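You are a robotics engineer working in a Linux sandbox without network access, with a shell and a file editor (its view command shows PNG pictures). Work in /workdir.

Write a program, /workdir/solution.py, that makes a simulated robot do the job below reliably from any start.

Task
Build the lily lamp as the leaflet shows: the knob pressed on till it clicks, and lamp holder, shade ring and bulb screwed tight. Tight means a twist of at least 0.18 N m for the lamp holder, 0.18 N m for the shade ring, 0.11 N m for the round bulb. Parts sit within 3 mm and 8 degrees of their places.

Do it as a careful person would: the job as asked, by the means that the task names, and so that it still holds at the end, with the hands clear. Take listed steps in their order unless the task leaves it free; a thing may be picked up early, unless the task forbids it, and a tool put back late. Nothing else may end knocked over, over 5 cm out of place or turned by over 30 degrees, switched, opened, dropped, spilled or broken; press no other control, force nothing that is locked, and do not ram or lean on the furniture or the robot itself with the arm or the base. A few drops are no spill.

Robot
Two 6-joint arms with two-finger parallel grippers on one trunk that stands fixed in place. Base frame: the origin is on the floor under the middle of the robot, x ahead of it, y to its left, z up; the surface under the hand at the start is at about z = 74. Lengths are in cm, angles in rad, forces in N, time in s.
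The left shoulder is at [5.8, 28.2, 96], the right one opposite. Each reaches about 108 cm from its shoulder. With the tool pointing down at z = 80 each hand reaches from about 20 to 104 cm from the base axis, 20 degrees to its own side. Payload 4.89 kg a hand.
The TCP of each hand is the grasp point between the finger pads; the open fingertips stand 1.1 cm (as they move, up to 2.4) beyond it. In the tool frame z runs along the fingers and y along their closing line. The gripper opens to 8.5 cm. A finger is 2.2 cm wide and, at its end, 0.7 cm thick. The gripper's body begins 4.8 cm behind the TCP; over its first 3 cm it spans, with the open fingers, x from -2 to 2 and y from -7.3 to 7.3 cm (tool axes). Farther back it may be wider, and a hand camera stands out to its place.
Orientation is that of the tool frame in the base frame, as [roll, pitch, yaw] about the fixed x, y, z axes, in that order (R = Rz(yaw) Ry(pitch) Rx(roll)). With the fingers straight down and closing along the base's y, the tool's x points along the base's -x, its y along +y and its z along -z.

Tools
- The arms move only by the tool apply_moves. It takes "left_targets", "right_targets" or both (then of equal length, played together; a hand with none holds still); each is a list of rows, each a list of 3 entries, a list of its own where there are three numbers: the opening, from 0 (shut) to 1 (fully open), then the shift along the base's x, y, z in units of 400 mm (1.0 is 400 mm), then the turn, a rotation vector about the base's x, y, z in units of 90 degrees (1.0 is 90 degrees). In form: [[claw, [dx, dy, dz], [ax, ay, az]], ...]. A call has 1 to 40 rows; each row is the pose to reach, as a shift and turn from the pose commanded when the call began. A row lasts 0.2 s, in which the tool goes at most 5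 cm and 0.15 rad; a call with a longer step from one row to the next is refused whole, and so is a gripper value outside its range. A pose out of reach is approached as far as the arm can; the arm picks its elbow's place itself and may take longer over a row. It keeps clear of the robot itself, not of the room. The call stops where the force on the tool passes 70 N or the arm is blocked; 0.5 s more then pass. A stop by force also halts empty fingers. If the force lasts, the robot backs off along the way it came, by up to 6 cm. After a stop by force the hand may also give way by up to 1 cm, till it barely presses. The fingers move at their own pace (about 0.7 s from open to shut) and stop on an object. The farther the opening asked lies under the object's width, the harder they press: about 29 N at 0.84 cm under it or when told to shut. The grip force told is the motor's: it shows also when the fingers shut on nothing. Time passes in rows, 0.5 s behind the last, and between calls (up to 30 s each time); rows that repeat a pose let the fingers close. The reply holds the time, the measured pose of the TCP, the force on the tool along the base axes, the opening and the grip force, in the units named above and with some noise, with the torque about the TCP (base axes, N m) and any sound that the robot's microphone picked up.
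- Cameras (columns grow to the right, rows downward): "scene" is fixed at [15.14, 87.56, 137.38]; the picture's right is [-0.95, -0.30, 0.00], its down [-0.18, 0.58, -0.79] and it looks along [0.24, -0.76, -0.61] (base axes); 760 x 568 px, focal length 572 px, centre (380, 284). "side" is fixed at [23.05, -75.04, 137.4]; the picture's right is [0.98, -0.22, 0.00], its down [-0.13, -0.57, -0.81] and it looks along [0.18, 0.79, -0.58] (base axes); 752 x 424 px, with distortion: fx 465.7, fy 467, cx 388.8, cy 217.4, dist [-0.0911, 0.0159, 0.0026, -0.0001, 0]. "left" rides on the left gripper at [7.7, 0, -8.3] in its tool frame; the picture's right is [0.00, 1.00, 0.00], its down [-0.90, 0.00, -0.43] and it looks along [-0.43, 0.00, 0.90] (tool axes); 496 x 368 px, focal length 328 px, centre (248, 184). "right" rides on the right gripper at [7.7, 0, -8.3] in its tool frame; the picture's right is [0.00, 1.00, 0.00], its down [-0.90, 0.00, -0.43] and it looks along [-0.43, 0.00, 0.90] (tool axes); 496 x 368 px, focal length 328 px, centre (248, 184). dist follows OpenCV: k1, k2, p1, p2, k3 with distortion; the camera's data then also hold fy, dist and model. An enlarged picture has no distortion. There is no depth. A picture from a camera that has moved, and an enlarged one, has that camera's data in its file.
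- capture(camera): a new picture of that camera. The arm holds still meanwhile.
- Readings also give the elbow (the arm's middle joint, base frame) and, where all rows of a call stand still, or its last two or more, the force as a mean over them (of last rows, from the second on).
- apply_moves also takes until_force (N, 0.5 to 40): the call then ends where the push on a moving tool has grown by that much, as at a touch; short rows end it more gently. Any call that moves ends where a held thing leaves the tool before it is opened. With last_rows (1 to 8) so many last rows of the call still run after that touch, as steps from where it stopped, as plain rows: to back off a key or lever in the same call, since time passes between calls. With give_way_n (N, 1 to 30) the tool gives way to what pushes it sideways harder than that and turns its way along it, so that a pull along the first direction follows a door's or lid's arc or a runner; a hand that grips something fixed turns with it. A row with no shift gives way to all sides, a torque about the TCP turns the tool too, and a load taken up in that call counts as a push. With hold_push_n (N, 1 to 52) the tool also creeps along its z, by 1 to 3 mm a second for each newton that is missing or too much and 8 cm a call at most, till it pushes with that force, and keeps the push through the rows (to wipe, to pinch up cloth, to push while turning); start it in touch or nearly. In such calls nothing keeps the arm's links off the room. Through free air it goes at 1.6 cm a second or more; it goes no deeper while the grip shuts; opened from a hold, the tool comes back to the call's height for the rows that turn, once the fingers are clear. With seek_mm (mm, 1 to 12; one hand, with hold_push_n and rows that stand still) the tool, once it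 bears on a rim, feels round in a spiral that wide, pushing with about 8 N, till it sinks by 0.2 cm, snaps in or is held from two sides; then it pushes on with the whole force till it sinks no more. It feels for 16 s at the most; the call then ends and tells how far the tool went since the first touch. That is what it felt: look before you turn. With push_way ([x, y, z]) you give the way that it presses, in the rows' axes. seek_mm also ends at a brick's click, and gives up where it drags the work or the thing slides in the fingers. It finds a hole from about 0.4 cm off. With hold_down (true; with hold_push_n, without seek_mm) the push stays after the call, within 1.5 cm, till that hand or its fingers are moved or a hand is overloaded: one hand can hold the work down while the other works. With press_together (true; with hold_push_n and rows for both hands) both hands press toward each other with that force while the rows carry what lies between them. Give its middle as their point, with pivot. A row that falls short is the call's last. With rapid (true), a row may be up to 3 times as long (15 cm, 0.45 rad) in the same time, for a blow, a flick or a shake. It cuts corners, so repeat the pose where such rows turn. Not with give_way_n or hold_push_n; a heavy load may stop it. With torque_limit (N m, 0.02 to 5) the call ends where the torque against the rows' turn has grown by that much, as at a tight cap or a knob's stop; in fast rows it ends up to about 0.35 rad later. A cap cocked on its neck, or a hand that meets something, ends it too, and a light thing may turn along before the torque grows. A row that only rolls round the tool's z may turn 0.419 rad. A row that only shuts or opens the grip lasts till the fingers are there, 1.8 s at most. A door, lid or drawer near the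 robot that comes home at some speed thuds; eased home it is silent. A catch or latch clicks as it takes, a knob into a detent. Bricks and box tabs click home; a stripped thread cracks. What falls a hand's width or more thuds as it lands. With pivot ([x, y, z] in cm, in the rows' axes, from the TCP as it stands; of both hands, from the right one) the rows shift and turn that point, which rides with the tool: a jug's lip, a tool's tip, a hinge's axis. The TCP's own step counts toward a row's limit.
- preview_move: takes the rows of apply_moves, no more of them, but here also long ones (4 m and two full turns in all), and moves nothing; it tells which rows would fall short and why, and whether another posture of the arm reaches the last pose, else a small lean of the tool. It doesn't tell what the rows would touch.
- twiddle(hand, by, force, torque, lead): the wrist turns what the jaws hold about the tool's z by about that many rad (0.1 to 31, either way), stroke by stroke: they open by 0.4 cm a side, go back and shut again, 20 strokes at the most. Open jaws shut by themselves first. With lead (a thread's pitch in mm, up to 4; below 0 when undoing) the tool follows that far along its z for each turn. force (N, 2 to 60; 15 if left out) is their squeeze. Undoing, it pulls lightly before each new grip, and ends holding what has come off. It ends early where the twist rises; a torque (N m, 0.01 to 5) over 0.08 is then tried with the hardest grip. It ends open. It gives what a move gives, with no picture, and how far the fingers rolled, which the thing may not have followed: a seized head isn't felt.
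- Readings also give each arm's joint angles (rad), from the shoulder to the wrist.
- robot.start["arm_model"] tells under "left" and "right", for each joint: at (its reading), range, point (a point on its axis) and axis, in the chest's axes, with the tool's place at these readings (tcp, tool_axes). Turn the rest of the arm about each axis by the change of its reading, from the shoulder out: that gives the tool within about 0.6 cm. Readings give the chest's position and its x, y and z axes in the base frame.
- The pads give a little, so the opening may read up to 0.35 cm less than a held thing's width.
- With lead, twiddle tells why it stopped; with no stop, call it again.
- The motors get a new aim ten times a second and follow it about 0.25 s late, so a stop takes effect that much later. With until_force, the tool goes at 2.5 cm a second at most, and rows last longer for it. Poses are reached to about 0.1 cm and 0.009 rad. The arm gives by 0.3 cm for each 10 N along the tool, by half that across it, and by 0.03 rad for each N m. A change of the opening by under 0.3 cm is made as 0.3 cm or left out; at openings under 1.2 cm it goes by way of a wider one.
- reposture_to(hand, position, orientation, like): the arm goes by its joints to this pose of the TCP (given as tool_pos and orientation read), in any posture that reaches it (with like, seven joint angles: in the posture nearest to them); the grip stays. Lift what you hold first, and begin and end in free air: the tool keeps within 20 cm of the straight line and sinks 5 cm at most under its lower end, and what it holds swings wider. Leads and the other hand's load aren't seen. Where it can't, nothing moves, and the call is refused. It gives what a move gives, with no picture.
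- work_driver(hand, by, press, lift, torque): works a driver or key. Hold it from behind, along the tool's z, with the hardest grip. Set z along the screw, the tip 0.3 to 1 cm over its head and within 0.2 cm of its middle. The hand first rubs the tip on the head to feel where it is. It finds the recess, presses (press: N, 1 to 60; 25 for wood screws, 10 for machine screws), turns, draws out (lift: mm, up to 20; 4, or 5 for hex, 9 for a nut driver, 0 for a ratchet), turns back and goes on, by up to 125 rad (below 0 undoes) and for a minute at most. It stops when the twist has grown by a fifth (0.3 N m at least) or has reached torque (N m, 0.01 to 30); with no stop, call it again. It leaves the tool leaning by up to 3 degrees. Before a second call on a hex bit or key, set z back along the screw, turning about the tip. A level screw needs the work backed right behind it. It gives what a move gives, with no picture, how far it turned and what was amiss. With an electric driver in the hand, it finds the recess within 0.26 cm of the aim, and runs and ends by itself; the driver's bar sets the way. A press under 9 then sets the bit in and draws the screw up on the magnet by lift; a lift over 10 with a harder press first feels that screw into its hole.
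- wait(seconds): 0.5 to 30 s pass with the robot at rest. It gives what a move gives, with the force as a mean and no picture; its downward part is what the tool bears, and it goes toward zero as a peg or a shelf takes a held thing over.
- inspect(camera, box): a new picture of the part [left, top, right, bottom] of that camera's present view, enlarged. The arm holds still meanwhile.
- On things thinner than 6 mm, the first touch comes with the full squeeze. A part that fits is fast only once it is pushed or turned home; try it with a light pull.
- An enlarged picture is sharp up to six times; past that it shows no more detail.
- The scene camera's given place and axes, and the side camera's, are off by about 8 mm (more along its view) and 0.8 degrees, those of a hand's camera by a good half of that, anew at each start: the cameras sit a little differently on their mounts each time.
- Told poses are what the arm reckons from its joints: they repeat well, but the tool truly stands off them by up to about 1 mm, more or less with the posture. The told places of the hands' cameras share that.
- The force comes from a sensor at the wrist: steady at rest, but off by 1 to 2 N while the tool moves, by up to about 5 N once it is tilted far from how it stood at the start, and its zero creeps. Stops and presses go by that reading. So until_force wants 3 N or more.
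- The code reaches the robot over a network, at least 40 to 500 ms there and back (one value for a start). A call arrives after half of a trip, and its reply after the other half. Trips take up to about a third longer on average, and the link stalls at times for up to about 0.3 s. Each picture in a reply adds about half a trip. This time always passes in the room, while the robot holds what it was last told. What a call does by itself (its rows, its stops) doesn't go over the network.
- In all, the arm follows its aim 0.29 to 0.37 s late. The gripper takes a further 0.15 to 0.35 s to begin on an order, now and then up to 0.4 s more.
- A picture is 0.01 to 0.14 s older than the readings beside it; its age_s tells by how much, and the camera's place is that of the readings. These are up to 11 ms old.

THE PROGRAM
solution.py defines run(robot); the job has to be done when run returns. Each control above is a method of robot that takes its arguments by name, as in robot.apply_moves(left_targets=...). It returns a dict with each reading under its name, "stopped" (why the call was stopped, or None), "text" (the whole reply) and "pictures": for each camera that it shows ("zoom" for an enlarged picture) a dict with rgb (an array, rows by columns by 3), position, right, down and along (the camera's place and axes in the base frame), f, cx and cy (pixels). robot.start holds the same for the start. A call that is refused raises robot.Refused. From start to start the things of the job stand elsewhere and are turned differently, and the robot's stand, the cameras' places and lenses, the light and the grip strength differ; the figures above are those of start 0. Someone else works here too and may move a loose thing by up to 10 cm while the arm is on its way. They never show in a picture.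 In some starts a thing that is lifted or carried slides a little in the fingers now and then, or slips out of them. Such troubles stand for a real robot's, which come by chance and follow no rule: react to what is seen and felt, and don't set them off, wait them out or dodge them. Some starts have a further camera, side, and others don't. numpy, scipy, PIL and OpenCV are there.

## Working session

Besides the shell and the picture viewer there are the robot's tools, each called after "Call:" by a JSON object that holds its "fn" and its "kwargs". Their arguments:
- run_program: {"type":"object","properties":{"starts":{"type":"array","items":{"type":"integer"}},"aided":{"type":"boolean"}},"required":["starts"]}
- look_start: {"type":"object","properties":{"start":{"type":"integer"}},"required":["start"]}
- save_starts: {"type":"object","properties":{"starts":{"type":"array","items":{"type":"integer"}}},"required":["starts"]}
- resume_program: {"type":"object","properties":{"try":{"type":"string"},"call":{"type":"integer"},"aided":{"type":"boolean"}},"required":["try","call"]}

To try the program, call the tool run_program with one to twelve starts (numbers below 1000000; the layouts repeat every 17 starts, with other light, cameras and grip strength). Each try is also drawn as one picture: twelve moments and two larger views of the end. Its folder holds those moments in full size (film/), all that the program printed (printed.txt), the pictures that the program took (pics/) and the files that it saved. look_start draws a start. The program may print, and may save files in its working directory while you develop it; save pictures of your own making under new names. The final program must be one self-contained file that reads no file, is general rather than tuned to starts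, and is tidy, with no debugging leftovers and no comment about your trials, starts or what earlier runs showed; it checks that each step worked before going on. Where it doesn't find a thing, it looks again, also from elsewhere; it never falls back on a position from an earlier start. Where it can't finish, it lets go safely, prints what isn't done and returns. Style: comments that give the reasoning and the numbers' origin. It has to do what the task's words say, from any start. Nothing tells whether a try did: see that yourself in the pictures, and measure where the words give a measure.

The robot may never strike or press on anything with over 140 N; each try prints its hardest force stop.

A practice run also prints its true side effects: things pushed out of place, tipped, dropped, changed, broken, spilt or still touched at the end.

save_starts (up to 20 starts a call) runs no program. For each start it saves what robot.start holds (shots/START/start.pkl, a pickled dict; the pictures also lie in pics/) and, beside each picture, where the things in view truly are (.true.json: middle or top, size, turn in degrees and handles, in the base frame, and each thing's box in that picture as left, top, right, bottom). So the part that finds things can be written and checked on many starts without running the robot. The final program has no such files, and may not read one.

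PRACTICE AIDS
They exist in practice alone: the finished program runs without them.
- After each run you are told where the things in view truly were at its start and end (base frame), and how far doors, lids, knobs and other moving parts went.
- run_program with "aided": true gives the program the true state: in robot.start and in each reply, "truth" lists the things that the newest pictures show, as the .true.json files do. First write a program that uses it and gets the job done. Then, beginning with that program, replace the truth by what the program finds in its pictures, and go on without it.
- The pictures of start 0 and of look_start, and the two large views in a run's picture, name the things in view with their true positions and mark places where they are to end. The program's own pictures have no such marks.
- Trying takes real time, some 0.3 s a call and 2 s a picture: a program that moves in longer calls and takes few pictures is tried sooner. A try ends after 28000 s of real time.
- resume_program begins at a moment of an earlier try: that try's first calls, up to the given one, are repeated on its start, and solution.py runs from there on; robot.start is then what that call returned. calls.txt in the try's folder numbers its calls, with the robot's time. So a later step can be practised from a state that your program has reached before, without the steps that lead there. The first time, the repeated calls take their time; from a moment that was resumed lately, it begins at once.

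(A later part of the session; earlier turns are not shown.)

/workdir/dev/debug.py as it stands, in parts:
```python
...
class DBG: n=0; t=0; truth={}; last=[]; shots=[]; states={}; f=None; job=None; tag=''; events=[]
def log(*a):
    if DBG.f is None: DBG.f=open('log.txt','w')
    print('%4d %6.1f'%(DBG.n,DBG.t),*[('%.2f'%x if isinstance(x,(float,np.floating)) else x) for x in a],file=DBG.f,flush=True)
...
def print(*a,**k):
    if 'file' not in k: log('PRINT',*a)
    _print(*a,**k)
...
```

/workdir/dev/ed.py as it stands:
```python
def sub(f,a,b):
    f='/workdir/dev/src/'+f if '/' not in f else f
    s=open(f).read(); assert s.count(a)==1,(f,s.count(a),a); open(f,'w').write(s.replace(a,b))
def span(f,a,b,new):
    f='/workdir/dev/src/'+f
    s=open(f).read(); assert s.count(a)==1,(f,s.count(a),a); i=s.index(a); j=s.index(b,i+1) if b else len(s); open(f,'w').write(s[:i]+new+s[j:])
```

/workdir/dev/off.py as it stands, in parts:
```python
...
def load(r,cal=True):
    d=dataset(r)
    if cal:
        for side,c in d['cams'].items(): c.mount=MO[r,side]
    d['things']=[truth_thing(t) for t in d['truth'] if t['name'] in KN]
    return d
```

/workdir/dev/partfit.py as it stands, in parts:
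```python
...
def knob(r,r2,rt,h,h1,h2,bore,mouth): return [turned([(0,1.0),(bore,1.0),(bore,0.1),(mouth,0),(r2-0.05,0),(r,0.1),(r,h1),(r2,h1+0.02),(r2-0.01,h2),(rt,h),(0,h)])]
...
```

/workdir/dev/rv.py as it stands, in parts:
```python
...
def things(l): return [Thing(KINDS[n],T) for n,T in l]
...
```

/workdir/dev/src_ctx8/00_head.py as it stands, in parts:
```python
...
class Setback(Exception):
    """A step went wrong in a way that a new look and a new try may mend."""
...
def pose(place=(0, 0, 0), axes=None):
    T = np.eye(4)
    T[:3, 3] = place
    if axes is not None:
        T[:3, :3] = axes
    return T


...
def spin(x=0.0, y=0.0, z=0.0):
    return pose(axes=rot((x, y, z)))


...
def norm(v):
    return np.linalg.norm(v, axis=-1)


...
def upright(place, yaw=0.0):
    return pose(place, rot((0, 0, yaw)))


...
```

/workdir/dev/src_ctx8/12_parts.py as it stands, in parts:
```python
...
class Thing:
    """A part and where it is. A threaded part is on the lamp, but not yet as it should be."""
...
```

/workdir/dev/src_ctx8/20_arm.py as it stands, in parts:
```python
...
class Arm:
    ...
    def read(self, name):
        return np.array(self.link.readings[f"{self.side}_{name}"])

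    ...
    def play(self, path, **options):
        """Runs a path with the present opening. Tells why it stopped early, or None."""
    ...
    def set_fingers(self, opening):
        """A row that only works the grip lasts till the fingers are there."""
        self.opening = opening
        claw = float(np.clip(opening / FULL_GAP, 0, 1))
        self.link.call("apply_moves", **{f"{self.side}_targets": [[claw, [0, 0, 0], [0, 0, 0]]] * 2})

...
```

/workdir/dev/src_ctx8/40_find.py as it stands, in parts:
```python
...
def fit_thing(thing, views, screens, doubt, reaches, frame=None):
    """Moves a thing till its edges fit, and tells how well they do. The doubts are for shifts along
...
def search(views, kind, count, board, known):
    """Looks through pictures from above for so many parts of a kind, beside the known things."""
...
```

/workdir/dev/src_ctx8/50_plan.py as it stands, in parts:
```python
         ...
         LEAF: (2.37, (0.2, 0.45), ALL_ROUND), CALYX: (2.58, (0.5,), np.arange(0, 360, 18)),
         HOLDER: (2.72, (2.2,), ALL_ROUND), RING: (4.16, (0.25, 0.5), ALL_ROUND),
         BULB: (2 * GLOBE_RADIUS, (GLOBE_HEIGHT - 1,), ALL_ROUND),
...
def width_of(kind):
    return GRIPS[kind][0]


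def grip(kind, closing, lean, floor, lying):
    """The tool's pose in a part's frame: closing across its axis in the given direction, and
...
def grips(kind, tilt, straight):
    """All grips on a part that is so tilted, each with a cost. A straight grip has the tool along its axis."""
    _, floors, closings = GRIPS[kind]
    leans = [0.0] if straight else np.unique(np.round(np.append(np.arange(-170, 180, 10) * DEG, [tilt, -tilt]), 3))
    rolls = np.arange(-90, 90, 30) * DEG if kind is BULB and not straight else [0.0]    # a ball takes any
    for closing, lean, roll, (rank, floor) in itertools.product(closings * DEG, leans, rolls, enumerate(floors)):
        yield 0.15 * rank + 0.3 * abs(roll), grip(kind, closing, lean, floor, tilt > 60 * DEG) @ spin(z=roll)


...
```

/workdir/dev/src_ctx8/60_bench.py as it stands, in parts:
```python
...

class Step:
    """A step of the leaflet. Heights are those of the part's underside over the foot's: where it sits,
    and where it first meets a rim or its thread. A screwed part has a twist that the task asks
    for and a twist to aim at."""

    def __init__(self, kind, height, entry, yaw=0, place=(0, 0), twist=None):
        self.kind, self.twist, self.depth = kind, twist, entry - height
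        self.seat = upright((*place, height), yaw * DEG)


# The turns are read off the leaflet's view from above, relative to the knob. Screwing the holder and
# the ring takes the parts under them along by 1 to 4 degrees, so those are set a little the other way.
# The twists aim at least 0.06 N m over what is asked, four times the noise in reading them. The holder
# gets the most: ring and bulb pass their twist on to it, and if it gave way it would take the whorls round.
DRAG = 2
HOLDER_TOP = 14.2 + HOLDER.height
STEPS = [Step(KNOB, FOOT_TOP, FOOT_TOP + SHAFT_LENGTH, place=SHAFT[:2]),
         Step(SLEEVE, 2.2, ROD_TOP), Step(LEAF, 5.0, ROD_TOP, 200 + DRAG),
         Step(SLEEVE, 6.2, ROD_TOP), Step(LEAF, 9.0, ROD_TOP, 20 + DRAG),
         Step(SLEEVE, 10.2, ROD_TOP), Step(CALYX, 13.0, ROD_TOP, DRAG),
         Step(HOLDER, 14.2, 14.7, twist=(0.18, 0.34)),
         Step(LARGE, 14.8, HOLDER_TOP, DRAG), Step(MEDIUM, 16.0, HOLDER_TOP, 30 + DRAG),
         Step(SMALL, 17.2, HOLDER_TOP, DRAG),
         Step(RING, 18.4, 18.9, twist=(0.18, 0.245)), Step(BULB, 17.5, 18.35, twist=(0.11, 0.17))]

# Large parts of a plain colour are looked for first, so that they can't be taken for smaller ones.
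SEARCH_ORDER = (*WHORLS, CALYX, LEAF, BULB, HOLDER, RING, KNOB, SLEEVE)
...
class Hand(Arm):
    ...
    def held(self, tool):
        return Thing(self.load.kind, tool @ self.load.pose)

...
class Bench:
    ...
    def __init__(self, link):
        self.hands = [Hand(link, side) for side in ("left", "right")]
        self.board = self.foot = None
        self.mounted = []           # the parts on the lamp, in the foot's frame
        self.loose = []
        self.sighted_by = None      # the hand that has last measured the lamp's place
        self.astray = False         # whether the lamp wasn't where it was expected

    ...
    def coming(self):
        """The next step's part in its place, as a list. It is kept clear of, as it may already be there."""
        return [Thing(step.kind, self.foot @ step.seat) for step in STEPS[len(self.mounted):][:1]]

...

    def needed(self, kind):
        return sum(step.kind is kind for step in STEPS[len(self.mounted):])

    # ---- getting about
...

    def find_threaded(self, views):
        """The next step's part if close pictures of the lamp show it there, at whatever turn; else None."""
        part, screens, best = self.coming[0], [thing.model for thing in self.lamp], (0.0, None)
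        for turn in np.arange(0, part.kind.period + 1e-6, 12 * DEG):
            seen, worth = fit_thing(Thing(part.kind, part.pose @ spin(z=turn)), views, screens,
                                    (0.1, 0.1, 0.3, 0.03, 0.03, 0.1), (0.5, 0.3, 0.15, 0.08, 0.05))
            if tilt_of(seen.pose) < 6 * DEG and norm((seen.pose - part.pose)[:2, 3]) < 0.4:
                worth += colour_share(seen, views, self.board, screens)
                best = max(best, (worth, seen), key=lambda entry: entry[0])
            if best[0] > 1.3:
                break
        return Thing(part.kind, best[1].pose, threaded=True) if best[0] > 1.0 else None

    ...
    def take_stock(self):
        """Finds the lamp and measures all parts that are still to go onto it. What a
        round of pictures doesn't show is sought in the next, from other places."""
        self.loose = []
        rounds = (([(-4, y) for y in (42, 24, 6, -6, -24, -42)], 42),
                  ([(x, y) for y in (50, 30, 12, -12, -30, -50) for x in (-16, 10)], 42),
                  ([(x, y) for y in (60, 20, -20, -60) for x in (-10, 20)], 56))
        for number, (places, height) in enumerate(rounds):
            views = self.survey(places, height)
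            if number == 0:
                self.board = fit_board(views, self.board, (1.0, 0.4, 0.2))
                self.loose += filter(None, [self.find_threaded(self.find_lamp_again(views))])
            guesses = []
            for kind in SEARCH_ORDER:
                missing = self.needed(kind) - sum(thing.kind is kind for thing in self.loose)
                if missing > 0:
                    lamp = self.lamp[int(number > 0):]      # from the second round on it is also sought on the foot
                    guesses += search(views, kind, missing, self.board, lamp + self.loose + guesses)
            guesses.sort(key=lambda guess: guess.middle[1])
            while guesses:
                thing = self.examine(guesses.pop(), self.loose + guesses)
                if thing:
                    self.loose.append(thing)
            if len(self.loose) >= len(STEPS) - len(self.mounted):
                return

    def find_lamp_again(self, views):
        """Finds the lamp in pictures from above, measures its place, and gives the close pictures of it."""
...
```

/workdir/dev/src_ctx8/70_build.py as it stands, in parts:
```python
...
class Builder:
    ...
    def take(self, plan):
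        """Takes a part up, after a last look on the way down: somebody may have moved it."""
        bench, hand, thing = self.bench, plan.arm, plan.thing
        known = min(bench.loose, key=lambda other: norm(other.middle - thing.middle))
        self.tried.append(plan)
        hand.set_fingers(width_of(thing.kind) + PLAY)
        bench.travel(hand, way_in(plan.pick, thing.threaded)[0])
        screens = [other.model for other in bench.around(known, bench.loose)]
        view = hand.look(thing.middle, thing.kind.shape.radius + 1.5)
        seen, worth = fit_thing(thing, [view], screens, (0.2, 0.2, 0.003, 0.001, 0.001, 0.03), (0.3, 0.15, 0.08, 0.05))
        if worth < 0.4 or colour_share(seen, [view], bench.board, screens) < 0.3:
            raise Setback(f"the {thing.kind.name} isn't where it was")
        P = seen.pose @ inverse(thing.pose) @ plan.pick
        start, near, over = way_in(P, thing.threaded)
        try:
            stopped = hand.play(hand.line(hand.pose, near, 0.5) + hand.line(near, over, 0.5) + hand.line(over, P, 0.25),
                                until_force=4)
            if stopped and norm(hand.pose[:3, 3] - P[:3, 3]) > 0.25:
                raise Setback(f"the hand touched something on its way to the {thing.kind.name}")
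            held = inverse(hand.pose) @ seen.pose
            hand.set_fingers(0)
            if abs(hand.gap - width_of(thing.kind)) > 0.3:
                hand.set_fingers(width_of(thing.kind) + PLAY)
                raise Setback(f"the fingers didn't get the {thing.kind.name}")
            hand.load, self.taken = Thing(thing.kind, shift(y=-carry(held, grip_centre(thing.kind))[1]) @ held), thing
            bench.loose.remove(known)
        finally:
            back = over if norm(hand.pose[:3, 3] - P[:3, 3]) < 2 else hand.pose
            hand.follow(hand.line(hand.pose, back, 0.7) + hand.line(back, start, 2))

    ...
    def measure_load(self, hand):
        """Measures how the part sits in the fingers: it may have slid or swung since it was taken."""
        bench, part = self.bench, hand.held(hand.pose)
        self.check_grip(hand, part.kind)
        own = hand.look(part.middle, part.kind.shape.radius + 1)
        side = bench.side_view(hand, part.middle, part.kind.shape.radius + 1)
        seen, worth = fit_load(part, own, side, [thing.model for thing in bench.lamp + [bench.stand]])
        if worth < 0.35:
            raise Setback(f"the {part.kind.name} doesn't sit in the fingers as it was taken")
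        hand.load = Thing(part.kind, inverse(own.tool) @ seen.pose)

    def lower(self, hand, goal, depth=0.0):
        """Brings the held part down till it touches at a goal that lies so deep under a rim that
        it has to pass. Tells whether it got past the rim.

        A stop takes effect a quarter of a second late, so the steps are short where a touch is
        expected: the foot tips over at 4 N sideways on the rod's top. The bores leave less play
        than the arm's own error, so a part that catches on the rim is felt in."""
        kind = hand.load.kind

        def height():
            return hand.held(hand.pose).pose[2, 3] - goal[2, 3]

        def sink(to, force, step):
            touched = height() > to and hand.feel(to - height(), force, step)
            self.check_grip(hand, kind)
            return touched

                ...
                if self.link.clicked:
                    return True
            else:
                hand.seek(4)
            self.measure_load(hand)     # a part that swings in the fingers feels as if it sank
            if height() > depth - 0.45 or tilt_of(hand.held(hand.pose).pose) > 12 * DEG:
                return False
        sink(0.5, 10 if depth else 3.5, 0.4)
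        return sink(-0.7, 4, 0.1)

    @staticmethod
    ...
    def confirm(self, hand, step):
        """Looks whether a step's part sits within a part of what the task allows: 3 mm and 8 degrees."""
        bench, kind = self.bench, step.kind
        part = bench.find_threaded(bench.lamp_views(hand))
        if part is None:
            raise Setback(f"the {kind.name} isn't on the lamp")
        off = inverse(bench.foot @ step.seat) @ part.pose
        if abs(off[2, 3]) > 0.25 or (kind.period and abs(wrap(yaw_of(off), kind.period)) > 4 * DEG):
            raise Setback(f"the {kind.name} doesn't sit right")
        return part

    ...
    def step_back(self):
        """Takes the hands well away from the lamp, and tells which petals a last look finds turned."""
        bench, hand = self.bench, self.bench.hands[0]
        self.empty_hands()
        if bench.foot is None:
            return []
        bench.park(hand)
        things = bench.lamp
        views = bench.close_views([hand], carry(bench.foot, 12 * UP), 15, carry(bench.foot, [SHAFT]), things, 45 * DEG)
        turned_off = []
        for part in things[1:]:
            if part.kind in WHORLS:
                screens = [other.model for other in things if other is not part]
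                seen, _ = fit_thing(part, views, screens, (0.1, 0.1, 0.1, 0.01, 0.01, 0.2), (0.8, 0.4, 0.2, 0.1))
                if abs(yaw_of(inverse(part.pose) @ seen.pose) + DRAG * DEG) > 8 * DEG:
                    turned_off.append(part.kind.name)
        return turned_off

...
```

View /workdir/v/a.png

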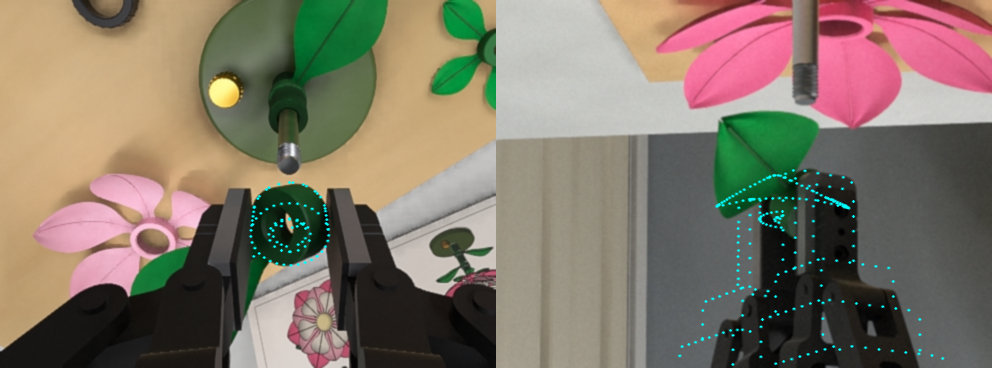

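```bash
cd /workdir && cat > /tmp/e1.py <<'E'
exec(open('/workdir/dev/ed.py').read())
sub('50_plan.py','''        yield 0.15 * rank + 0.3 * abs(roll), grip(kind, closing, lean, floor, tilt > 60 * DEG) @ spin(z=roll)''',
'''        askew = abs(np.cos(closing)) * (kind is LEAF)       # closing square to its blade leaves that most room
        yield 0.15 * rank + 0.3 * abs(roll) + askew, grip(kind, closing, lean, floor, tilt > 60 * DEG) @ spin(z=roll)''')
sub('50_plan.py','HOLDER: (2.72,','HOLDER: (2.76,')
sub('70_build.py','''            if abs(hand.gap - width_of(thing.kind)) > 0.3:
''','''            # The pads give by up to 0.3, and a hub that is caught 10 degrees askew is 0.15 wider.
            if not -0.3 < hand.gap - width_of(thing.kind) < 0.13:
''')
sub('70_build.py','''        if worth < 0.35:
            raise Setback(f"the {part''','''        if worth < (0.38 if part.kind in WHORLS else 0.46):     # three quarters of what a true fit is worth
            raise Setback(f"the {part''')
sub('70_build.py','''        it has to pass. Tells whether it got past the rim.
''','''        it has to pass. Tells whether it got there.
''')
sub('70_build.py','''        return sink(-0.7, 4, 0.1)
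''','''        return sink(-0.7, 4, 0.1) and (not depth or height() < 0.6)
''')
sub('60_bench.py','''    def find_threaded(self, views):
        """The next step's part if close pictures of the lamp show it there, at whatever turn; else None."""
        part, screens, best = self.coming[0], [thing.model for thing in self.lamp], (0.0, None)
        for turn in np.arange(0, part.kind.period + 1e-6, 12 * DEG):
            seen, worth = fit_thing(Thing(part.kind, part.pose @ spin(z=turn)), views, screens,
''','''    def find_threaded(self, views, rises=(0,)):
        """The next step's part if close pictures of the lamp show it there, at whatever turn and
        at one of these heights over its place; else None."""
        part, screens, best = self.coming[0], [thing.model for thing in self.lamp], (0.0, None)
        for rise, turn in itertools.product(rises, np.arange(0, part.kind.period + 1e-6, 12 * DEG)):
            seen, worth = fit_thing(Thing(part.kind, part.pose @ upright(rise * UP, turn)), views, screens,
''')
sub('60_bench.py','''    def needed(self, kind):
        return sum(step.kind is kind for step in STEPS[len(self.mounted):])
''','''    def missing(self, kind):
        """How many parts of a kind are still needed and haven't been found."""
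        return (sum(step.kind is kind for step in STEPS[len(self.mounted):])
                - sum(thing.kind is kind for thing in self.loose))
''')
sub('60_bench.py','''        self.loose = []
        rounds =''','''        self.loose, step = [], STEPS[len(self.mounted)]
        rounds =''')
sub('60_bench.py','''                self.loose += filter(None, [self.find_threaded(self.find_lamp_again(views))])
            guesses = []
            for kind in SEARCH_ORDER:
                missing = self.needed(kind) - sum(thing.kind is kind for thing in self.loose)
                if missing > 0:
                    lamp = self.lamp[int(number > 0):]      # from the second round on it is also sought on the foot
                    guesses += search(views, kind, missing, self.board, lamp + self.loose + guesses)
''','''                close = self.find_lamp_again(views)
                self.loose += filter(None, [self.find_threaded(close)])
            elif number == 1 and self.missing(step.kind):       # it may be stuck on its way down
                self.loose += filter(None, [self.find_threaded(close, np.arange(0.8, step.depth + 0.4, 0.8))])
            guesses, lamp = [], self.lamp[int(number > 0):]     # from the second round on, also on the foot
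            for kind in filter(self.missing, SEARCH_ORDER):
                guesses += search(views, kind, self.missing(kind), self.board, lamp + self.loose + guesses)
''')
E
python /tmp/e1.py; python dev/summ.py 027 | grep foot; python dev/summ.py 026 | grep foot; cat dev/yaws.py
```

```text
    foot -90.0 calyx -1 whorls -2 -3 -4 z [77.9, 91.5, 93.9, 95.7]
    foot -92.0 calyx 1 whorls 3 0 -8 z [77.9, 91.5, 93.9, 95.7]
    foot -91.0 calyx -1 whorls -3 0 -1 z [77.9, 91.5, 93.9, 95.7]
    foot -91.0 calyx 0 whorls 0 0 -1 z [77.9, 91.5, 93.9, 95.7]
    foot -91.0 calyx -3 whorls 2 2 2 z [77.9, 91.5, 93.9, 95.7]
    foot -91.0 calyx -1 whorls -1 -2 -3 z [77.9, 91.5, 93.9, 95.7]
    foot -91.0 calyx -1 whorls 0 -1 -2 z [77.9, 91.5, 93.9, 95.7]
    foot -91.0 calyx 1 whorls 1 1 0 z [77.9, 91.5, 93.9, 95.7]
    foot -100.0 calyx 0 whorls -1 -2 -3 z [77.9, 91.5, 93.9, 95.7]
    foot -93.0 calyx 0 whorls 0 -1 -2 z [77.9, 91.5, 93.9, 95.7]
    foot -91.0 calyx 1 whorls 1 0 -1 z [77.9, 91.5, 93.9, 95.7]
    foot -89.0 calyx -2 whorls -1 -2 -3 z [77.9, 91.5, 93.9, 95.7]
    foot -90.0 calyx 0 whorls -1 -2 -3 z [77.9, 91.5, 93.9, 95.7]
    foot -91.0 calyx 0 whorls 1 0 0 z [77.9, 91.5, 93.9, 95.7]
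    foot -90.0 calyx -1 whorls 0 -1 -1 z [77.9, 91.5, 93.9, 95.7]
    foot -91.0 calyx 1 whorls 0 -1 -2 z [77.9, 91.5, 93.9, 95.7]
import pickle,sys,glob
for run in sys.argv[1:]:
    d=pickle.load(open(glob.glob(f'/workdir/runs/*{run}')[-1]+'/dbg.pkl','rb')); last=None
    for s in d['shots']:
        if len(s['state']['mounted'])<7: continue
        row=[(t['name'].replace(' petal whorl','').split()[-1],t['yaw']) for t in s['truth'] if t['name'] in('lamp foot','green star calyx','lamp holder','large petal whorl','medium petal whorl','small petal whorl','shade ring') and abs(t['centre'][0]-s['state']['foot'][0,3])+abs(t['centre'][1]-s['state']['foot'][1,3])<1.5]
        if row!=last: print(s['n'],s['tag'],row)
        last=row
```

```bash
cd /workdir && cat > dev/drag.py <<'E'
import pickle,sys,glob,numpy as np
N=[('green star calyx',72,0,7),('large petal whorl',60,0,9),('medium petal whorl',60,30,10),('small petal whorl',60,0,11)]
for run in sorted(sum([glob.glob(f'/workdir/runs/{a}_*') for a in sys.argv[1:]],[])):
    try: d=pickle.load(open(run+'/dbg.pkl','rb'))
    except OSError: continue
    seen={}; row={}
    for s in d['shots']:
        for t in s['truth']: seen[t['name']]=t
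        m=len(s['state']['mounted'])
        for n,p,o,k in N:
            if m>=k and n in seen: row.setdefault(n,{})[m]=round((seen[n]['yaw']-seen['lamp foot']['yaw']-o+p/2)%p-p/2)
    print(run[-11:],' | '.join(' '.join('%2d'%v for k,v in row[n].items() if k in(7,8,9,10,11,12,13) and (k in (k0,11,12,13))) for n,_,_,k0 in N if n in row))
E
python dev/drag.py 025 026 027
```

```text
025_start30  1  1  1  1 |  2  1  1  1 |  2  0  0  0 |  0  0  0
025_start32  1  0  0  0 |  3  1  0  0 |  3  0 -1 -1 | -4 -5 -5
025_start35  1  0  0 |  3  1 -6 |  3  1 -6 |  1 -6
025_start36  2  2 |  4  4 |  5  5 |  5
025_start37  0  1  1  1 |  2  0 -1 -1 |  2 -1 -2 -2 | -2 -2 -2
025_start38  0  0 -1 -1 |  2 -1 -1 -1 |  2 -2 -2 -2 | -3 -3 -3
025_start41 -1 -1 -1 -1 |  2  0 -1 -1 |  2 -1 -2 -2 | -2 -3 -3
025_start42 -1  0 -1 -1 |  2  1  4  4 |  2  1  4  4 |  0  3  3
025_start43 -1 -1 -1 -1 |  2  0 -1 -1 |  2 -1 -1 -1 | -2 -2 -2
025_start44  0  0  0  0 |  1 -2 -1 -1 |  2 -3 -2 -2 | -3 -3 -3
025_start45  1  0  0  0 |  3  3  1  1 |  3  3  1  1 |  3  1  1
025_start46  0  0  0  0 |  3  1  0  0 |  2 -1 -2 -2 | -2 -2 -2
026_start35  0  0  1  1 |  2  0  1  1 |  2 -1  0  0 | -2 -1 -1
026_start36 -1 -1 -2 -2 |  2  0 -1 -1 |  2 -1 -2 -2 | -3 -3 -3
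026_start38  1  0  0  0 |  3  0 -1 -1 |  3 -1 -2 -2 | -2 -3 -3
026_start47  0  1  0  0 |  2  1  1  1 |  2  0  0  0 |  0  0  0
026_start48  0 -1 -1 -1 |  2  0  0  0 |  2 -1 -1 -1 | -1 -1 -1
026_start50  1  1  1  1 |  2  0  0  0 |  2  0 -1 -1 | -1 -2 -2
027_start51  0 -1 -1 -1 |  2 -1 -2 -2 |  2 -2 -3 -3 | -4 -4 -4
027_start52  0  0  1  1 |  2  2  3  3 |  2  0  0  0 | -8 -8 -8
027_start53 -1 -1 -1 -1 | -2 -3 -3 -3 |  2  0  0  0 | -1 -1 -1
027_start54  0  0  0  0 |  2  0  0  0 |  2  1  0  0 |  0 -1 -1
027_start55 -2 -2 -3 -3 |  4  3  2  2 |  3  2  2  2 |  3  2  2
027_start56  0 -1 -1 -1 |  3  0 -1 -1 |  3 -1 -2 -2 | -2 -3 -3
027_start57 -1 -1 -1 -1 |  3  0  0  0 |  3  0 -1 -1 | -1 -2 -2
027_start58  1  0  1  1 |  3  1  1  1 |  3  0  1  1 |  0  0  0
027_start59  1  1  0  0 |  2  0 -1 -1 |  2 -1 -2 -2 | -2 -3 -3
027_start60  0  0  0  0 |  2  0  0  0 |  2 -1 -1 -1 | -1 -2 -2
```

```bash
cd /workdir && cat > /tmp/e2.py <<'E'
exec(open('/workdir/dev/ed.py').read())
span('60_bench.py','class Step:','# Large parts of a plain','''class Step:
    """A step of the leaflet. Heights are those of the part's underside over the foot's: where it sits,
    and where it first meets a rim or its thread. Its turn (degrees) is set ahead by the drag that is
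    to come. A screwed part has a twist that the task asks for and a twist to aim at."""

    def __init__(self, kind, height, entry, yaw=0, drag=0, place=(0, 0), twist=None):
        self.kind, self.twist, self.depth, self.drag = kind, twist, entry - height, drag * DEG
        self.seat = upright((*place, height), (yaw + drag) * DEG)


# The turns are read off the leaflet's view from above, relative to the knob. Screwing the holder and
# the ring drags the parts under them along by a few degrees, the topmost most.
# The twists aim at least 0.06 N m over what is asked, four times the noise in reading them. The holder
# gets the most: ring and bulb pass their twist on to it, and if it gave way it would take the whorls round.
HOLDER_TOP = 14.2 + HOLDER.height
STEPS = [Step(KNOB, FOOT_TOP, FOOT_TOP + SHAFT_LENGTH, place=SHAFT[:2]),
         Step(SLEEVE, 2.2, ROD_TOP), Step(LEAF, 5.0, ROD_TOP, yaw=200, drag=1),
         Step(SLEEVE, 6.2, ROD_TOP), Step(LEAF, 9.0, ROD_TOP, yaw=20, drag=1.5),
         Step(SLEEVE, 10.2, ROD_TOP), Step(CALYX, 13.0, ROD_TOP, drag=2),
         Step(HOLDER, 14.2, 14.7, twist=(0.18, 0.34)),
         Step(LARGE, 14.8, HOLDER_TOP, drag=2), Step(MEDIUM, 16.0, HOLDER_TOP, yaw=30, drag=2.5),
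         Step(SMALL, 17.2, HOLDER_TOP, drag=3.5),
         Step(RING, 18.4, 18.9, twist=(0.18, 0.245)), Step(BULB, 17.5, 18.35, twist=(0.11, 0.17))]

''')
sub('70_build.py','''        for part in things[1:]:
''','''        for part, step in zip(things[1:], STEPS):
''')
sub('70_build.py','+ DRAG * DEG) > 8','+ step.drag) > 8')
sub('70_build.py','''kind.period)) > 4 * DEG):''','''kind.period)) > 3.5 * DEG):''')
E
python /tmp/e2.py; cat > dev/leafdrag.py <<'E'
import pickle,sys,glob,numpy as np
for run in sorted(sum([glob.glob(f'/workdir/runs/{a}_*') for a in sys.argv[1:]],[])):
    try: d=pickle.load(open(run+'/dbg.pkl','rb'))
    except OSError: continue
    row={}; f=None
    for s in d['shots']:
        m=len(s['state']['mounted'])
        for t in s['truth']:
            if t['name']=='lamp foot': f=t
        for t in s['truth']:
            if t['name']=='stem leaf' and m>=5 and t['centre'][2]>80:
                lo=t['centre'][2]<83; row.setdefault(lo,{})[m]=round((t['yaw']-f['yaw']-(200 if lo else 20)+180)%360-180)
    print(run[-11:],' | '.join(' '.join('%2d'%v for k,v in row[n].items() if k in(5,6,8,12,13)) for n in (True,False) if n in row))
E
python dev/leafdrag.py 026 027
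```

```text
026_start35  1  1  0  1  1 |  2  2  0  1  1
026_start36  1  1  0  0  0 |  3  3  0  0  0
026_start38  2  2  2  2  2 |  2  2  1  1  1
026_start47  1  1  1  1  1 |  2  2  0  1  1
026_start48  2  2  1  1  1 |  3  3  1  0  0
026_start50  2  2  1  2  2 |  3  3  1  1  1
027_start51  2  2  1  0  0 |  2  2  0  0  0
027_start52  2  2  1  1  1 |  2  2  0  1  1
027_start53  2  2  0  1  1 |  2  2  0  0  0
027_start54  2  2  1  1  1 |  2  2  0  0  0
027_start55  2  2  0  0  0 |  2  2 -2 -2 -2
027_start56  2  2  1  1  1 |  2  2  1  0  0
027_start57  2  2  1  0  0 |  2  2  0  0  0
027_start58  2  2  2  2  2 |  2  2  1  1  1
027_start59  2  2  2  1  1 |  3  3  1  1  1
027_start60  2  2  0  1  1 |  2  2  0  0  0
```

```bash
cd /workdir && sed -i 's/yaw=20, drag=1.5/yaw=20, drag=2/' dev/src/60_bench.py && cat > dev/x_drop.py <<'E'

# forced drops: the fingers open at a random row of a carry
class DROP: rng=None; done=set(); P=0.3
_follow2=Arm.follow
def follow2(self,path):
    j=DBG.job; m=len(j.bench.mounted)
    if DROP.rng is None: DROP.rng=np.random.default_rng(int(abs(self.pose[0,3])*1000)+SEED)
    if self.load and len(path)>12 and m not in DROP.done and sys._getframe(1).f_code.co_name=='cross':
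        DROP.done.add(m)
        if DROP.rng.random()<DROP.P:
            i=int(DROP.rng.integers(1,len(path)))
            self.play(path[:i]); log('DROP',self.load.kind.name,'row',i,len(path),'at',self.held(self.pose).middle,'from lamp',norm((self.held(self.pose).middle-j.bench.foot[:3,3])[:2]))
            self.set_fingers(self.gap+1.2); self.set_fingers(0)
            raise Setback('forced drop')
    return _follow2(self,path)
Arm.follow=follow2
SEED=0
E
python dev/mk.py dev/x_drop.py
```

```text
(no output)
```

Call:
{"fn": "run_program", "kwargs": {"starts": [68,69,70,71,72,73,74,75], "aided": true}}

```text
start 68: the program ran to its end; ended at 1750 s after 664 calls; force stops 0; side effects: none; picture: runs/032_start68/film.png
truly, at the start (base frame, cm): lamp foot middle [49.0, 10.0, 82.4], turned -90.0 degrees; stem sleeve middle [39.7, -8.2, 76.3], turned 4.0 degrees; stem leaf middle [29.8, 48.4, 75.8], turned 34.0 degrees; stem sleeve middle [25.6, 24.0, 75.1], turned -88.0 degrees; stem leaf middle [26.6, 34.1, 75.3], turned 100.0 degrees; stem sleeve middle [39.1, 46.0, 76.3], turned 179.0 degrees; green star calyx middle [56.5, 23.0, 75.5], turned -90.0 degrees; large petal whorl middle [51.0, 41.5, 76.8], turned -90.0 degrees; medium petal whorl middle [53.0, -8.5, 77.1], turned -90.0 degrees; small petal whorl middle [39.0, -30.3, 77.3], turned -69.0 degrees; lamp holder middle [45.7, 24.8, 77.3], turned -119.0 degrees; shade ring middle [28.8, 7.5, 75.5], turned 46.0 degrees; round bulb middle [29.5, -15.6, 76.5], turned -137.0 degrees; dimmer knob middle [38.6, 20.7, 75.7], turned 51.0 degrees; lamp work board middle [46.0, 10.0, 75.2], turned -90.0 degrees; lily lamp leaflet middle [77.3, 7.3, 87.3], turned -91.0 degrees
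truly, at the end (base frame, cm): lamp foot middle [49.0, 10.0, 82.4], turned -90.0 degrees; stem sleeve middle [49.0, 10.0, 78.5], turned 5.0 degrees; stem leaf middle [47.6, 13.8, 81.2], turned 111.0 degrees; stem sleeve middle [25.6, 24.0, 75.1], turned -88.0 degrees; stem leaf middle [42.1, 31.5, 75.8], turned 76.0 degrees; stem sleeve middle [49.0, 10.0, 82.5], turned 130.0 degrees; green star calyx middle [56.5, 23.0, 75.5], turned -90.0 degrees; large petal whorl middle [56.1, 45.9, 76.8], turned -90.0 degrees; medium petal whorl middle [53.0, -8.5, 77.1], turned -90.0 degrees; small petal whorl middle [39.0, -30.3, 77.3], turned -69.0 degrees; lamp holder middle [36.0, -2.0, 77.3], turned -147.0 degrees; shade ring middle [28.8, 7.5, 75.5], turned 46.0 degrees; round bulb middle [29.5, -15.6, 76.5], turned -137.0 degrees; dimmer knob middle [46.4, 6.6, 77.9], turned 33.0 degrees; white lead middle [56.7, -59.5, 74.3]; red lead middle [56.7, -44.5, 74.3]
Step 4: forced drop.
Step 4: the sleeve isn't where it was.
Step 5: forced drop.
Step 5: the leaf can't be taken as it lies.
Step 5: the leaf can't be taken as it lies.
Step 5: the leaf can't be taken as it lies.
Step 5: the leaf can't be taken as it lies.
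Not done: leaf, sleeve, calyx, lamp holder, large whorl, medium whorl, small whorl, shade ring, bulb.

start 69: the program ran to its end; ended at 2427 s after 926 calls; force stops 0; side effects: none; picture: runs/032_start69/film.png
truly, at the start (base frame, cm): lamp foot middle [74.0, 5.0, 82.4], turned -90.0 degrees; stem sleeve middle [63.8, 31.9, 76.3], turned 55.0 degrees; stem leaf middle [58.1, 49.7, 74.8], turned 6.0 degrees; stem sleeve middle [50.6, 33.7, 75.1], turned 87.0 degrees; stem leaf middle [57.2, 25.4, 76.2], turned 167.0 degrees; stem sleeve middle [54.5, 14.5, 76.3], turned 77.0 degrees; green star calyx middle [81.5, 18.0, 75.5], turned -90.0 degrees; large petal whorl middle [76.0, 36.5, 76.8], turned -90.0 degrees; medium petal whorl middle [77.1, -12.2, 77.1], turned 87.0 degrees; small petal whorl middle [60.1, -33.2, 77.3], turned -77.0 degrees; lamp holder middle [62.6, 9.8, 77.3], turned -178.0 degrees; shade ring middle [59.9, 16.9, 75.5], turned 167.0 degrees; round bulb middle [63.5, -24.6, 76.5], turned 10.0 degrees; dimmer knob middle [56.3, 6.1, 75.7], turned 14.0 degrees; lamp work board middle [71.0, 5.0, 75.2], turned -90.0 degrees; red lead middle [81.7, -49.5, 74.3]
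truly, at the end (base frame, cm): lamp foot middle [73.9, 5.0, 82.4], turned -91.0 degrees; stem sleeve middle [73.9, 5.1, 82.5], turned 20.0 degrees; stem leaf middle [75.3, 1.2, 85.2], turned -71.0 degrees; stem sleeve middle [73.9, 5.0, 86.5], turned 25.0 degrees; stem leaf middle [72.6, 8.9, 81.2], turned 109.0 degrees; stem sleeve middle [73.9, 5.0, 78.5], turned 74.0 degrees; green star calyx middle [73.9, 4.5, 88.5], turned -91.0 degrees; large petal whorl middle [73.9, 5.0, 91.6], turned -87.0 degrees; medium petal whorl middle [73.9, 5.1, 93.1], turned 63.0 degrees; small petal whorl middle [73.9, 5.0, 94.5], turned -26.0 degrees; lamp holder middle [73.9, 5.0, 91.5], turned -48.0 degrees; shade ring middle [73.0, 27.0, 75.5], turned 103.0 degrees; round bulb middle [63.5, -24.6, 76.5], turned 10.0 degrees; dimmer knob middle [71.3, 1.7, 77.9], turned 10.0 degrees
Step 1: forced drop.
Step 4: the fingers didn't get the sleeve.
Step 8: forced drop.
Step 12: forced drop.
Step 12: the shade ring doesn't go on.
Step 12: the shade ring doesn't go on.
Step 12: the shade ring doesn't go on.
Step 12: the shade ring doesn't go on.
Not done: shade ring, bulb.

start 70: the program ran to its end; ended at 1953 s after 742 calls; force stops 0; side effects: none; picture: runs/032_start70/film.png
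truly, at the start (base frame, cm): lamp foot middle [44.0, 5.0, 82.4], turned -90.0 degrees; stem sleeve middle [23.7, 3.6, 76.3], turned -156.0 degrees; stem leaf middle [24.7, 48.2, 76.2], turned 89.0 degrees; stem sleeve middle [32.5, 25.4, 76.3], turned 71.0 degrees; stem leaf middle [31.2, 33.9, 76.2], turned -77.0 degrees; stem sleeve middle [20.8, 25.5, 75.1], turned -89.0 degrees; green star calyx middle [51.5, 18.0, 75.5], turned -90.0 degrees; large petal whorl middle [46.0, 36.5, 76.8], turned -90.0 degrees; medium petal whorl middle [46.2, -12.4, 77.1], turned -90.0 degrees; small petal whorl middle [36.1, -34.9, 77.3], turned -112.0 degrees; lamp holder middle [32.8, 13.1, 77.3], turned -106.0 degrees; shade ring middle [33.4, 3.2, 75.5], turned 125.0 degrees; round bulb middle [33.8, -7.5, 76.5], turned -24.0 degrees; dimmer knob middle [33.7, -16.0, 75.7], turned -25.0 degrees; red plug middle [62.6, -45.9, 74.7], turned -90.0 degrees; lily lamp leaflet middle [71.1, 1.0, 87.3], turned -92.0 degrees
truly, at the end (base frame, cm): lamp foot middle [44.0, 5.0, 82.4], turned -91.0 degrees; stem sleeve middle [44.1, 4.9, 82.5], turned -143.0 degrees; stem leaf middle [45.4, 1.2, 85.2], turned -69.0 degrees; stem sleeve middle [44.1, 4.9, 78.5], turned 37.0 degrees; stem leaf middle [42.7, 8.7, 81.2], turned 109.0 degrees; green star calyx middle [44.1, 4.5, 88.5], turned -91.0 degrees; large petal whorl middle [44.0, 5.0, 91.5], turned -151.0 degrees; medium petal whorl middle [44.1, 5.0, 93.1], turned -61.0 degrees; small petal whorl middle [44.0, 5.0, 94.5], turned -90.0 degrees; lamp holder middle [44.0, 5.0, 91.5], turned 97.0 degrees; shade ring middle [44.0, 5.0, 93.9], turned -76.0 degrees; round bulb middle [44.0, 5.0, 95.7], turned 146.0 degrees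; dimmer knob middle [41.4, 1.6, 77.9], turned -88.0 degrees; white lead middle [51.7, -64.5, 74.3]; red lead middle [51.7, -49.5, 74.3]; white plug middle [62.6, -60.9, 74.7], turned -90.0 degrees
Step 9: forced drop.
Step 11: forced drop.
Step 12: forced drop.
Step 13: forced drop.
The lamp is built.

start 71: the program ran to its end; ended at 1695 s after 626 calls; force stops 0; side effects: none; picture: runs/032_start71/film.png
truly, at the start (base frame, cm): lamp foot middle [49.0, 10.0, 82.4], turned -90.0 degrees; stem sleeve middle [32.7, 14.6, 76.3], turned 13.0 degrees; stem leaf middle [33.9, 48.6, 76.2], turned -97.0 degrees; stem sleeve middle [39.6, 17.5, 76.3], turned 164.0 degrees; stem leaf middle [32.5, 34.4, 76.2], turned -90.0 degrees; stem sleeve middle [32.5, -6.8, 76.3], turned 171.0 degrees; green star calyx middle [56.5, 23.0, 75.5], turned -90.0 degrees; large petal whorl middle [51.0, 41.5, 76.8], turned -90.0 degrees; medium petal whorl middle [53.0, -8.5, 77.1], turned -90.0 degrees; small petal whorl middle [46.6, -28.1, 77.3], turned 50.0 degrees; lamp holder middle [36.2, -0.5, 77.3], turned 117.0 degrees; shade ring middle [27.3, 6.1, 75.2], turned 48.0 degrees; round bulb middle [28.4, -25.6, 76.2], turned -166.0 degrees; dimmer knob middle [27.3, 30.9, 74.8], turned -30.0 degrees; lily lamp leaflet middle [78.0, 14.4, 87.3], turned -99.0 degrees; lamp work board middle [46.0, 10.0, 75.2], turned -90.0 degrees
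truly, at the end (base frame, cm): lamp foot middle [49.0, 10.0, 82.4], turned -91.0 degrees; stem sleeve middle [48.9, 10.0, 86.5], turned 12.0 degrees; stem leaf middle [50.4, 6.2, 85.2], turned -69.0 degrees; stem sleeve middle [49.0, 10.0, 78.5], turned 161.0 degrees; stem leaf middle [47.7, 13.8, 81.2], turned 109.0 degrees; stem sleeve middle [49.0, 10.0, 82.5], turned 169.0 degrees; green star calyx middle [48.9, 9.5, 88.5], turned -91.0 degrees; large petal whorl middle [49.0, 10.0, 91.5], turned -151.0 degrees; medium petal whorl middle [49.0, 10.0, 93.1], turned -62.0 degrees; small petal whorl middle [48.9, 10.0, 94.5], turned 89.0 degrees; lamp holder middle [49.0, 10.0, 91.5], turned -125.0 degrees; shade ring middle [49.0, 10.0, 93.9], turned 173.0 degrees; round bulb middle [49.0, 10.0, 95.7], turned 7.0 degrees; dimmer knob middle [46.3, 6.6, 77.9], turned -109.0 degrees; white lead middle [56.7, -59.5, 74.3]; red lead middle [56.7, -44.5, 74.3]
Step 11: forced drop.
The lamp is built.

start 72: the program ran to its end; ended at 2323 s after 788 calls; force stops 0; side effects: none; picture: runs/032_start72/film.png
truly, at the start (base frame, cm): lamp foot middle [53.4, 10.6, 82.4], turned -89.0 degrees; stem sleeve middle [46.7, 21.1, 76.3], turned 15.0 degrees; stem leaf middle [39.6, 49.8, 76.2], turned 127.0 degrees; stem sleeve middle [41.4, 40.8, 76.3], turned -165.0 degrees; stem leaf middle [39.4, 30.6, 76.2], turned -14.0 degrees; stem sleeve middle [30.9, 19.9, 75.1], turned 103.0 degrees; green star calyx middle [60.7, 23.7, 75.5], turned -89.0 degrees; large petal whorl middle [55.0, 42.1, 76.8], turned -89.0 degrees; medium petal whorl middle [56.0, -11.2, 77.1], turned 39.0 degrees; small petal whorl middle [42.2, -31.4, 77.3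], turned 177.0 degrees; lamp holder middle [34.0, 13.2, 77.3], turned -53.0 degrees; shade ring middle [36.0, -20.6, 75.5], turned 167.0 degrees; round bulb middle [35.5, -5.3, 76.5], turned -81.0 degrees; dimmer knob middle [41.3, 23.3, 75.7], turned 125.0 degrees; lamp work board middle [50.4, 10.6, 75.2], turned -89.0 degrees; lily lamp leaflet middle [82.8, 16.0, 87.3], turned -89.0 degrees
truly, at the end (base frame, cm): lamp foot middle [53.4, 10.6, 82.4], turned -89.0 degrees; stem sleeve middle [53.3, 10.6, 78.5], turned -2.0 degrees; stem leaf middle [62.1, 5.6, 76.7], turned 176.0 degrees; stem sleeve middle [52.1, 41.1, 76.8], turned 37.0 degrees; stem leaf middle [52.1, 14.5, 81.2], turned 109.0 degrees; stem sleeve middle [53.3, 10.6, 82.5], turned 28.0 degrees; green star calyx middle [60.7, 23.7, 75.5], turned -89.0 degrees; large petal whorl middle [54.7, 42.4, 76.8], turned -87.0 degrees; medium petal whorl middle [56.0, -11.2, 77.1], turned 39.0 degrees; small petal whorl middle [42.2, -31.4, 77.3], turned 177.0 degrees; lamp holder middle [34.0, 13.2, 77.3], turned -53.0 degrees; shade ring middle [36.0, -20.6, 75.5], turned 167.0 degrees; round bulb middle [35.0, -5.5, 76.5], turned -125.0 degrees; dimmer knob middle [50.8, 7.2, 77.9], turned 110.0 degrees; white lead middle [61.7, -59.5, 74.3]; red lead middle [61.7, -44.5, 74.3]
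Step 4: forced drop.
Step 4: the fingers didn't get the sleeve.
Step 5: forced drop.
Step 5: the leaf can't be taken as it lies.
Step 5: the leaf can't be taken as it lies.
Step 5: the leaf can't be taken as it lies.
Step 5: the leaf can't be taken as it lies.
Not done: leaf, sleeve, calyx, lamp holder, large whorl, medium whorl, small whorl, shade ring, bulb.

start 73: the program ran to its end; ended at 2366 s after 903 calls; force stops 0; side effects: none; picture: runs/032_start73/film.png
truly, at the start (base frame, cm): lamp foot middle [43.8, 0.3, 82.4], turned -90.0 degrees; stem sleeve middle [34.1, -0.8, 76.3], turned 170.0 degrees; stem leaf middle [22.0, 45.0, 74.8], turned 93.0 degrees; stem sleeve middle [25.9, -1.5, 76.3], turned -85.0 degrees; stem leaf middle [25.4, 18.5, 76.2], turned 58.0 degrees; stem sleeve middle [34.2, 42.5, 76.3], turned -168.0 degrees; green star calyx middle [51.4, 13.3, 75.5], turned -90.0 degrees; large petal whorl middle [45.9, 31.8, 76.8], turned -90.0 degrees; medium petal whorl middle [47.8, -18.2, 77.1], turned -90.0 degrees; small petal whorl middle [47.7, -36.6, 77.3], turned -161.0 degrees; lamp holder middle [24.1, -11.4, 77.3], turned -41.0 degrees; shade ring middle [32.3, 9.1, 75.5], turned 80.0 degrees; round bulb middle [25.6, 8.0, 76.5], turned 50.0 degrees; dimmer knob middle [28.0, -30.1, 75.7], turned 130.0 degrees; red plug middle [62.6, -50.9, 74.7], turned -90.0 degrees; lily lamp leaflet middle [71.9, 2.7, 87.3], turned -95.0 degrees
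truly, at the end (base frame, cm): lamp foot middle [43.8, 0.3, 82.4], turned -91.0 degrees; stem sleeve middle [43.9, 0.3, 86.5], turned 134.0 degrees; stem leaf middle [45.2, -3.6, 85.2], turned -71.0 degrees; stem sleeve middle [43.9, 0.3, 82.5], turned -85.0 degrees; stem leaf middle [42.5, 4.1, 81.2], turned 109.0 degrees; stem sleeve middle [43.9, 0.3, 78.5], turned 129.0 degrees; green star calyx middle [43.9, -0.2, 88.5], turned -92.0 degrees; large petal whorl middle [43.9, 0.3, 91.5], turned -152.0 degrees; medium petal whorl middle [43.9, 0.3, 93.1], turned -63.0 degrees; small petal whorl middle [43.9, 0.3, 94.5], turned -93.0 degrees; lamp holder middle [43.8, 0.3, 91.5], turned -145.0 degrees; shade ring middle [43.8, 0.3, 93.9], turned -22.0 degrees; round bulb middle [43.8, 0.3, 95.7], turned -40.0 degrees; dimmer knob middle [41.2, -3.1, 77.9], turned -109.0 degrees; red lead middle [51.7, -54.5, 74.3]; white lead middle [51.7, -69.5, 74.3]
Step 5: the left arm didn't get through: stopped in row 6 (left hand): the held thing left the tool; the commanded pose is now the measured one.
Step 5: forced drop.
Step 8: forced drop.
Step 11: forced drop.
Step 13: forced drop.
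The lamp is built.

start 74: the program ran to its end; ended at 1590 s after 531 calls; force stops 0; side effects: none; picture: runs/032_start74/film.png
truly, at the start (base frame, cm): lamp foot middle [74.0, 5.0, 82.4], turned -90.0 degrees; stem sleeve middle [58.6, -6.8, 76.3], turned 51.0 degrees; stem leaf middle [58.2, 46.9, 76.3], turned 5.0 degrees; stem sleeve middle [61.7, 37.1, 76.3], turned 156.0 degrees; stem leaf middle [56.1, 25.5, 76.2], turned -162.0 degrees; stem sleeve middle [50.7, 8.9, 75.1], turned 84.0 degrees; green star calyx middle [81.5, 18.0, 75.5], turned -90.0 degrees; large petal whorl middle [76.0, 36.5, 76.8], turned -90.0 degrees; medium petal whorl middle [78.0, -13.5, 77.1], turned -90.0 degrees; small petal whorl middle [75.6, -34.1, 77.3], turned 83.0 degrees; lamp holder middle [65.5, -12.2, 77.3], turned 142.0 degrees; shade ring middle [58.8, 6.5, 75.5], turned -109.0 degrees; round bulb middle [57.9, -27.0, 76.5], turned -74.0 degrees; dimmer knob middle [52.1, -23.4, 74.8], turned -179.0 degrees; lamp work board middle [71.0, 5.0, 75.2], turned -90.0 degrees
truly, at the end (base frame, cm): lamp foot middle [74.0, 5.0, 82.4], turned -90.0 degrees; stem sleeve middle [74.1, 5.0, 78.5], turned 51.0 degrees; stem leaf middle [72.6, 8.8, 81.2], turned 111.0 degrees; stem sleeve middle [74.0, 5.0, 82.5], turned 122.0 degrees; stem leaf middle [66.9, 21.2, 75.8], turned -3.0 degrees; stem sleeve middle [50.7, 8.9, 75.1], turned 84.0 degrees; green star calyx middle [60.5, -3.6, 75.5], turned -114.0 degrees; large petal whorl middle [76.0, 36.5, 76.8], turned -90.0 degrees; medium petal whorl middle [78.0, -13.5, 77.1], turned -90.0 degrees; small petal whorl middle [75.6, -34.1, 77.3], turned 83.0 degrees; lamp holder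 middle [65.5, -12.2, 77.3], turned 142.0 degrees; shade ring middle [58.8, 6.5, 75.5], turned -109.0 degrees; round bulb middle [58.5, -26.9, 76.5], turned -30.0 degrees; dimmer knob middle [71.4, 1.6, 77.9], turned -179.0 degrees
Step 3: forced drop.
Step 5: the leaf can't be taken as it lies.
Step 5: the leaf can't be taken as it lies.
Step 5: the leaf can't be taken as it lies.
Step 5: the leaf can't be taken as it lies.
Step 5: the leaf can't be taken as it lies.
Not done: leaf, sleeve, calyx, lamp holder, large whorl, medium whorl, small whorl, shade ring, bulb.

start 75: the program ran to its end; ended at 1514 s after 526 calls; force stops 0; side effects: none; picture: runs/032_start75/film.png
truly, at the start (base frame, cm): lamp foot middle [53.2, 6.4, 82.4], turned -89.0 degrees; stem sleeve middle [35.7, 16.1, 76.3], turned 128.0 degrees; stem leaf middle [33.4, 49.1, 76.2], turned 71.0 degrees; stem sleeve middle [41.9, 42.5, 76.3], turned -40.0 degrees; stem leaf middle [36.2, 30.5, 76.2], turned -89.0 degrees; stem sleeve middle [41.7, 35.5, 76.3], turned 67.0 degrees; green star calyx middle [60.4, 19.5, 75.5], turned -89.0 degrees; large petal whorl middle [54.6, 37.9, 76.8], turned -89.0 degrees; medium petal whorl middle [57.5, -12.1, 77.1], turned -89.0 degrees; small petal whorl middle [45.1, -33.5, 77.3], turned -98.0 degrees; lamp holder middle [47.4, 19.6, 77.3], turned -54.0 degrees; shade ring middle [35.1, 9.6, 75.5], turned 131.0 degrees; round bulb middle [46.3, -17.6, 76.5], turned 38.0 degrees; dimmer knob middle [44.5, -8.3, 75.7], turned -161.0 degrees; lamp work board middle [50.2, 6.3, 75.2], turned -89.0 degrees; lily lamp leaflet middle [82.1, 11.9, 87.3], turned -88.0 degrees
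truly, at the end (base frame, cm): lamp foot middle [53.1, 6.4, 82.4], turned -89.0 degrees; stem sleeve middle [53.1, 6.4, 78.5], turned 130.0 degrees; stem leaf middle [51.6, 10.1, 81.2], turned 112.0 degrees; stem sleeve middle [41.9, 42.5, 76.3], turned -40.0 degrees; stem leaf middle [59.4, 8.7, 77.3], turned 6.0 degrees; stem sleeve middle [53.2, 6.4, 82.5], turned 69.0 degrees; green star calyx middle [39.7, -4.6, 75.5], turned -111.0 degrees; large petal whorl middle [54.6, 37.9, 76.8], turned -89.0 degrees; medium petal whorl middle [57.5, -12.1, 77.1], turned -89.0 degrees; small petal whorl middle [45.1, -33.5, 77.3], turned -98.0 degrees; lamp holder middle [47.4, 19.6, 77.3], turned -54.0 degrees; shade ring middle [35.1, 9.6, 75.5], turned 131.0 degrees; round bulb middle [46.3, -17.6, 76.5], turned 38.0 degrees; dimmer knob middle [50.6, 2.9, 77.9], turned -164.0 degrees; white lead middle [61.7, -59.5, 74.3]; red lead middle [61.7, -44.5, 74.3]
Step 3: forced drop.
Step 5: forced drop.
Step 5: the leaf can't be taken as it lies.
Step 5: the leaf can't be taken as it lies.
Step 5: the leaf can't be taken as it lies.
Step 5: the leaf can't be taken as it lies.
Not done: leaf, sleeve, calyx, lamp holder, large whorl, medium whorl, small whorl, shade ring, bulb.
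```

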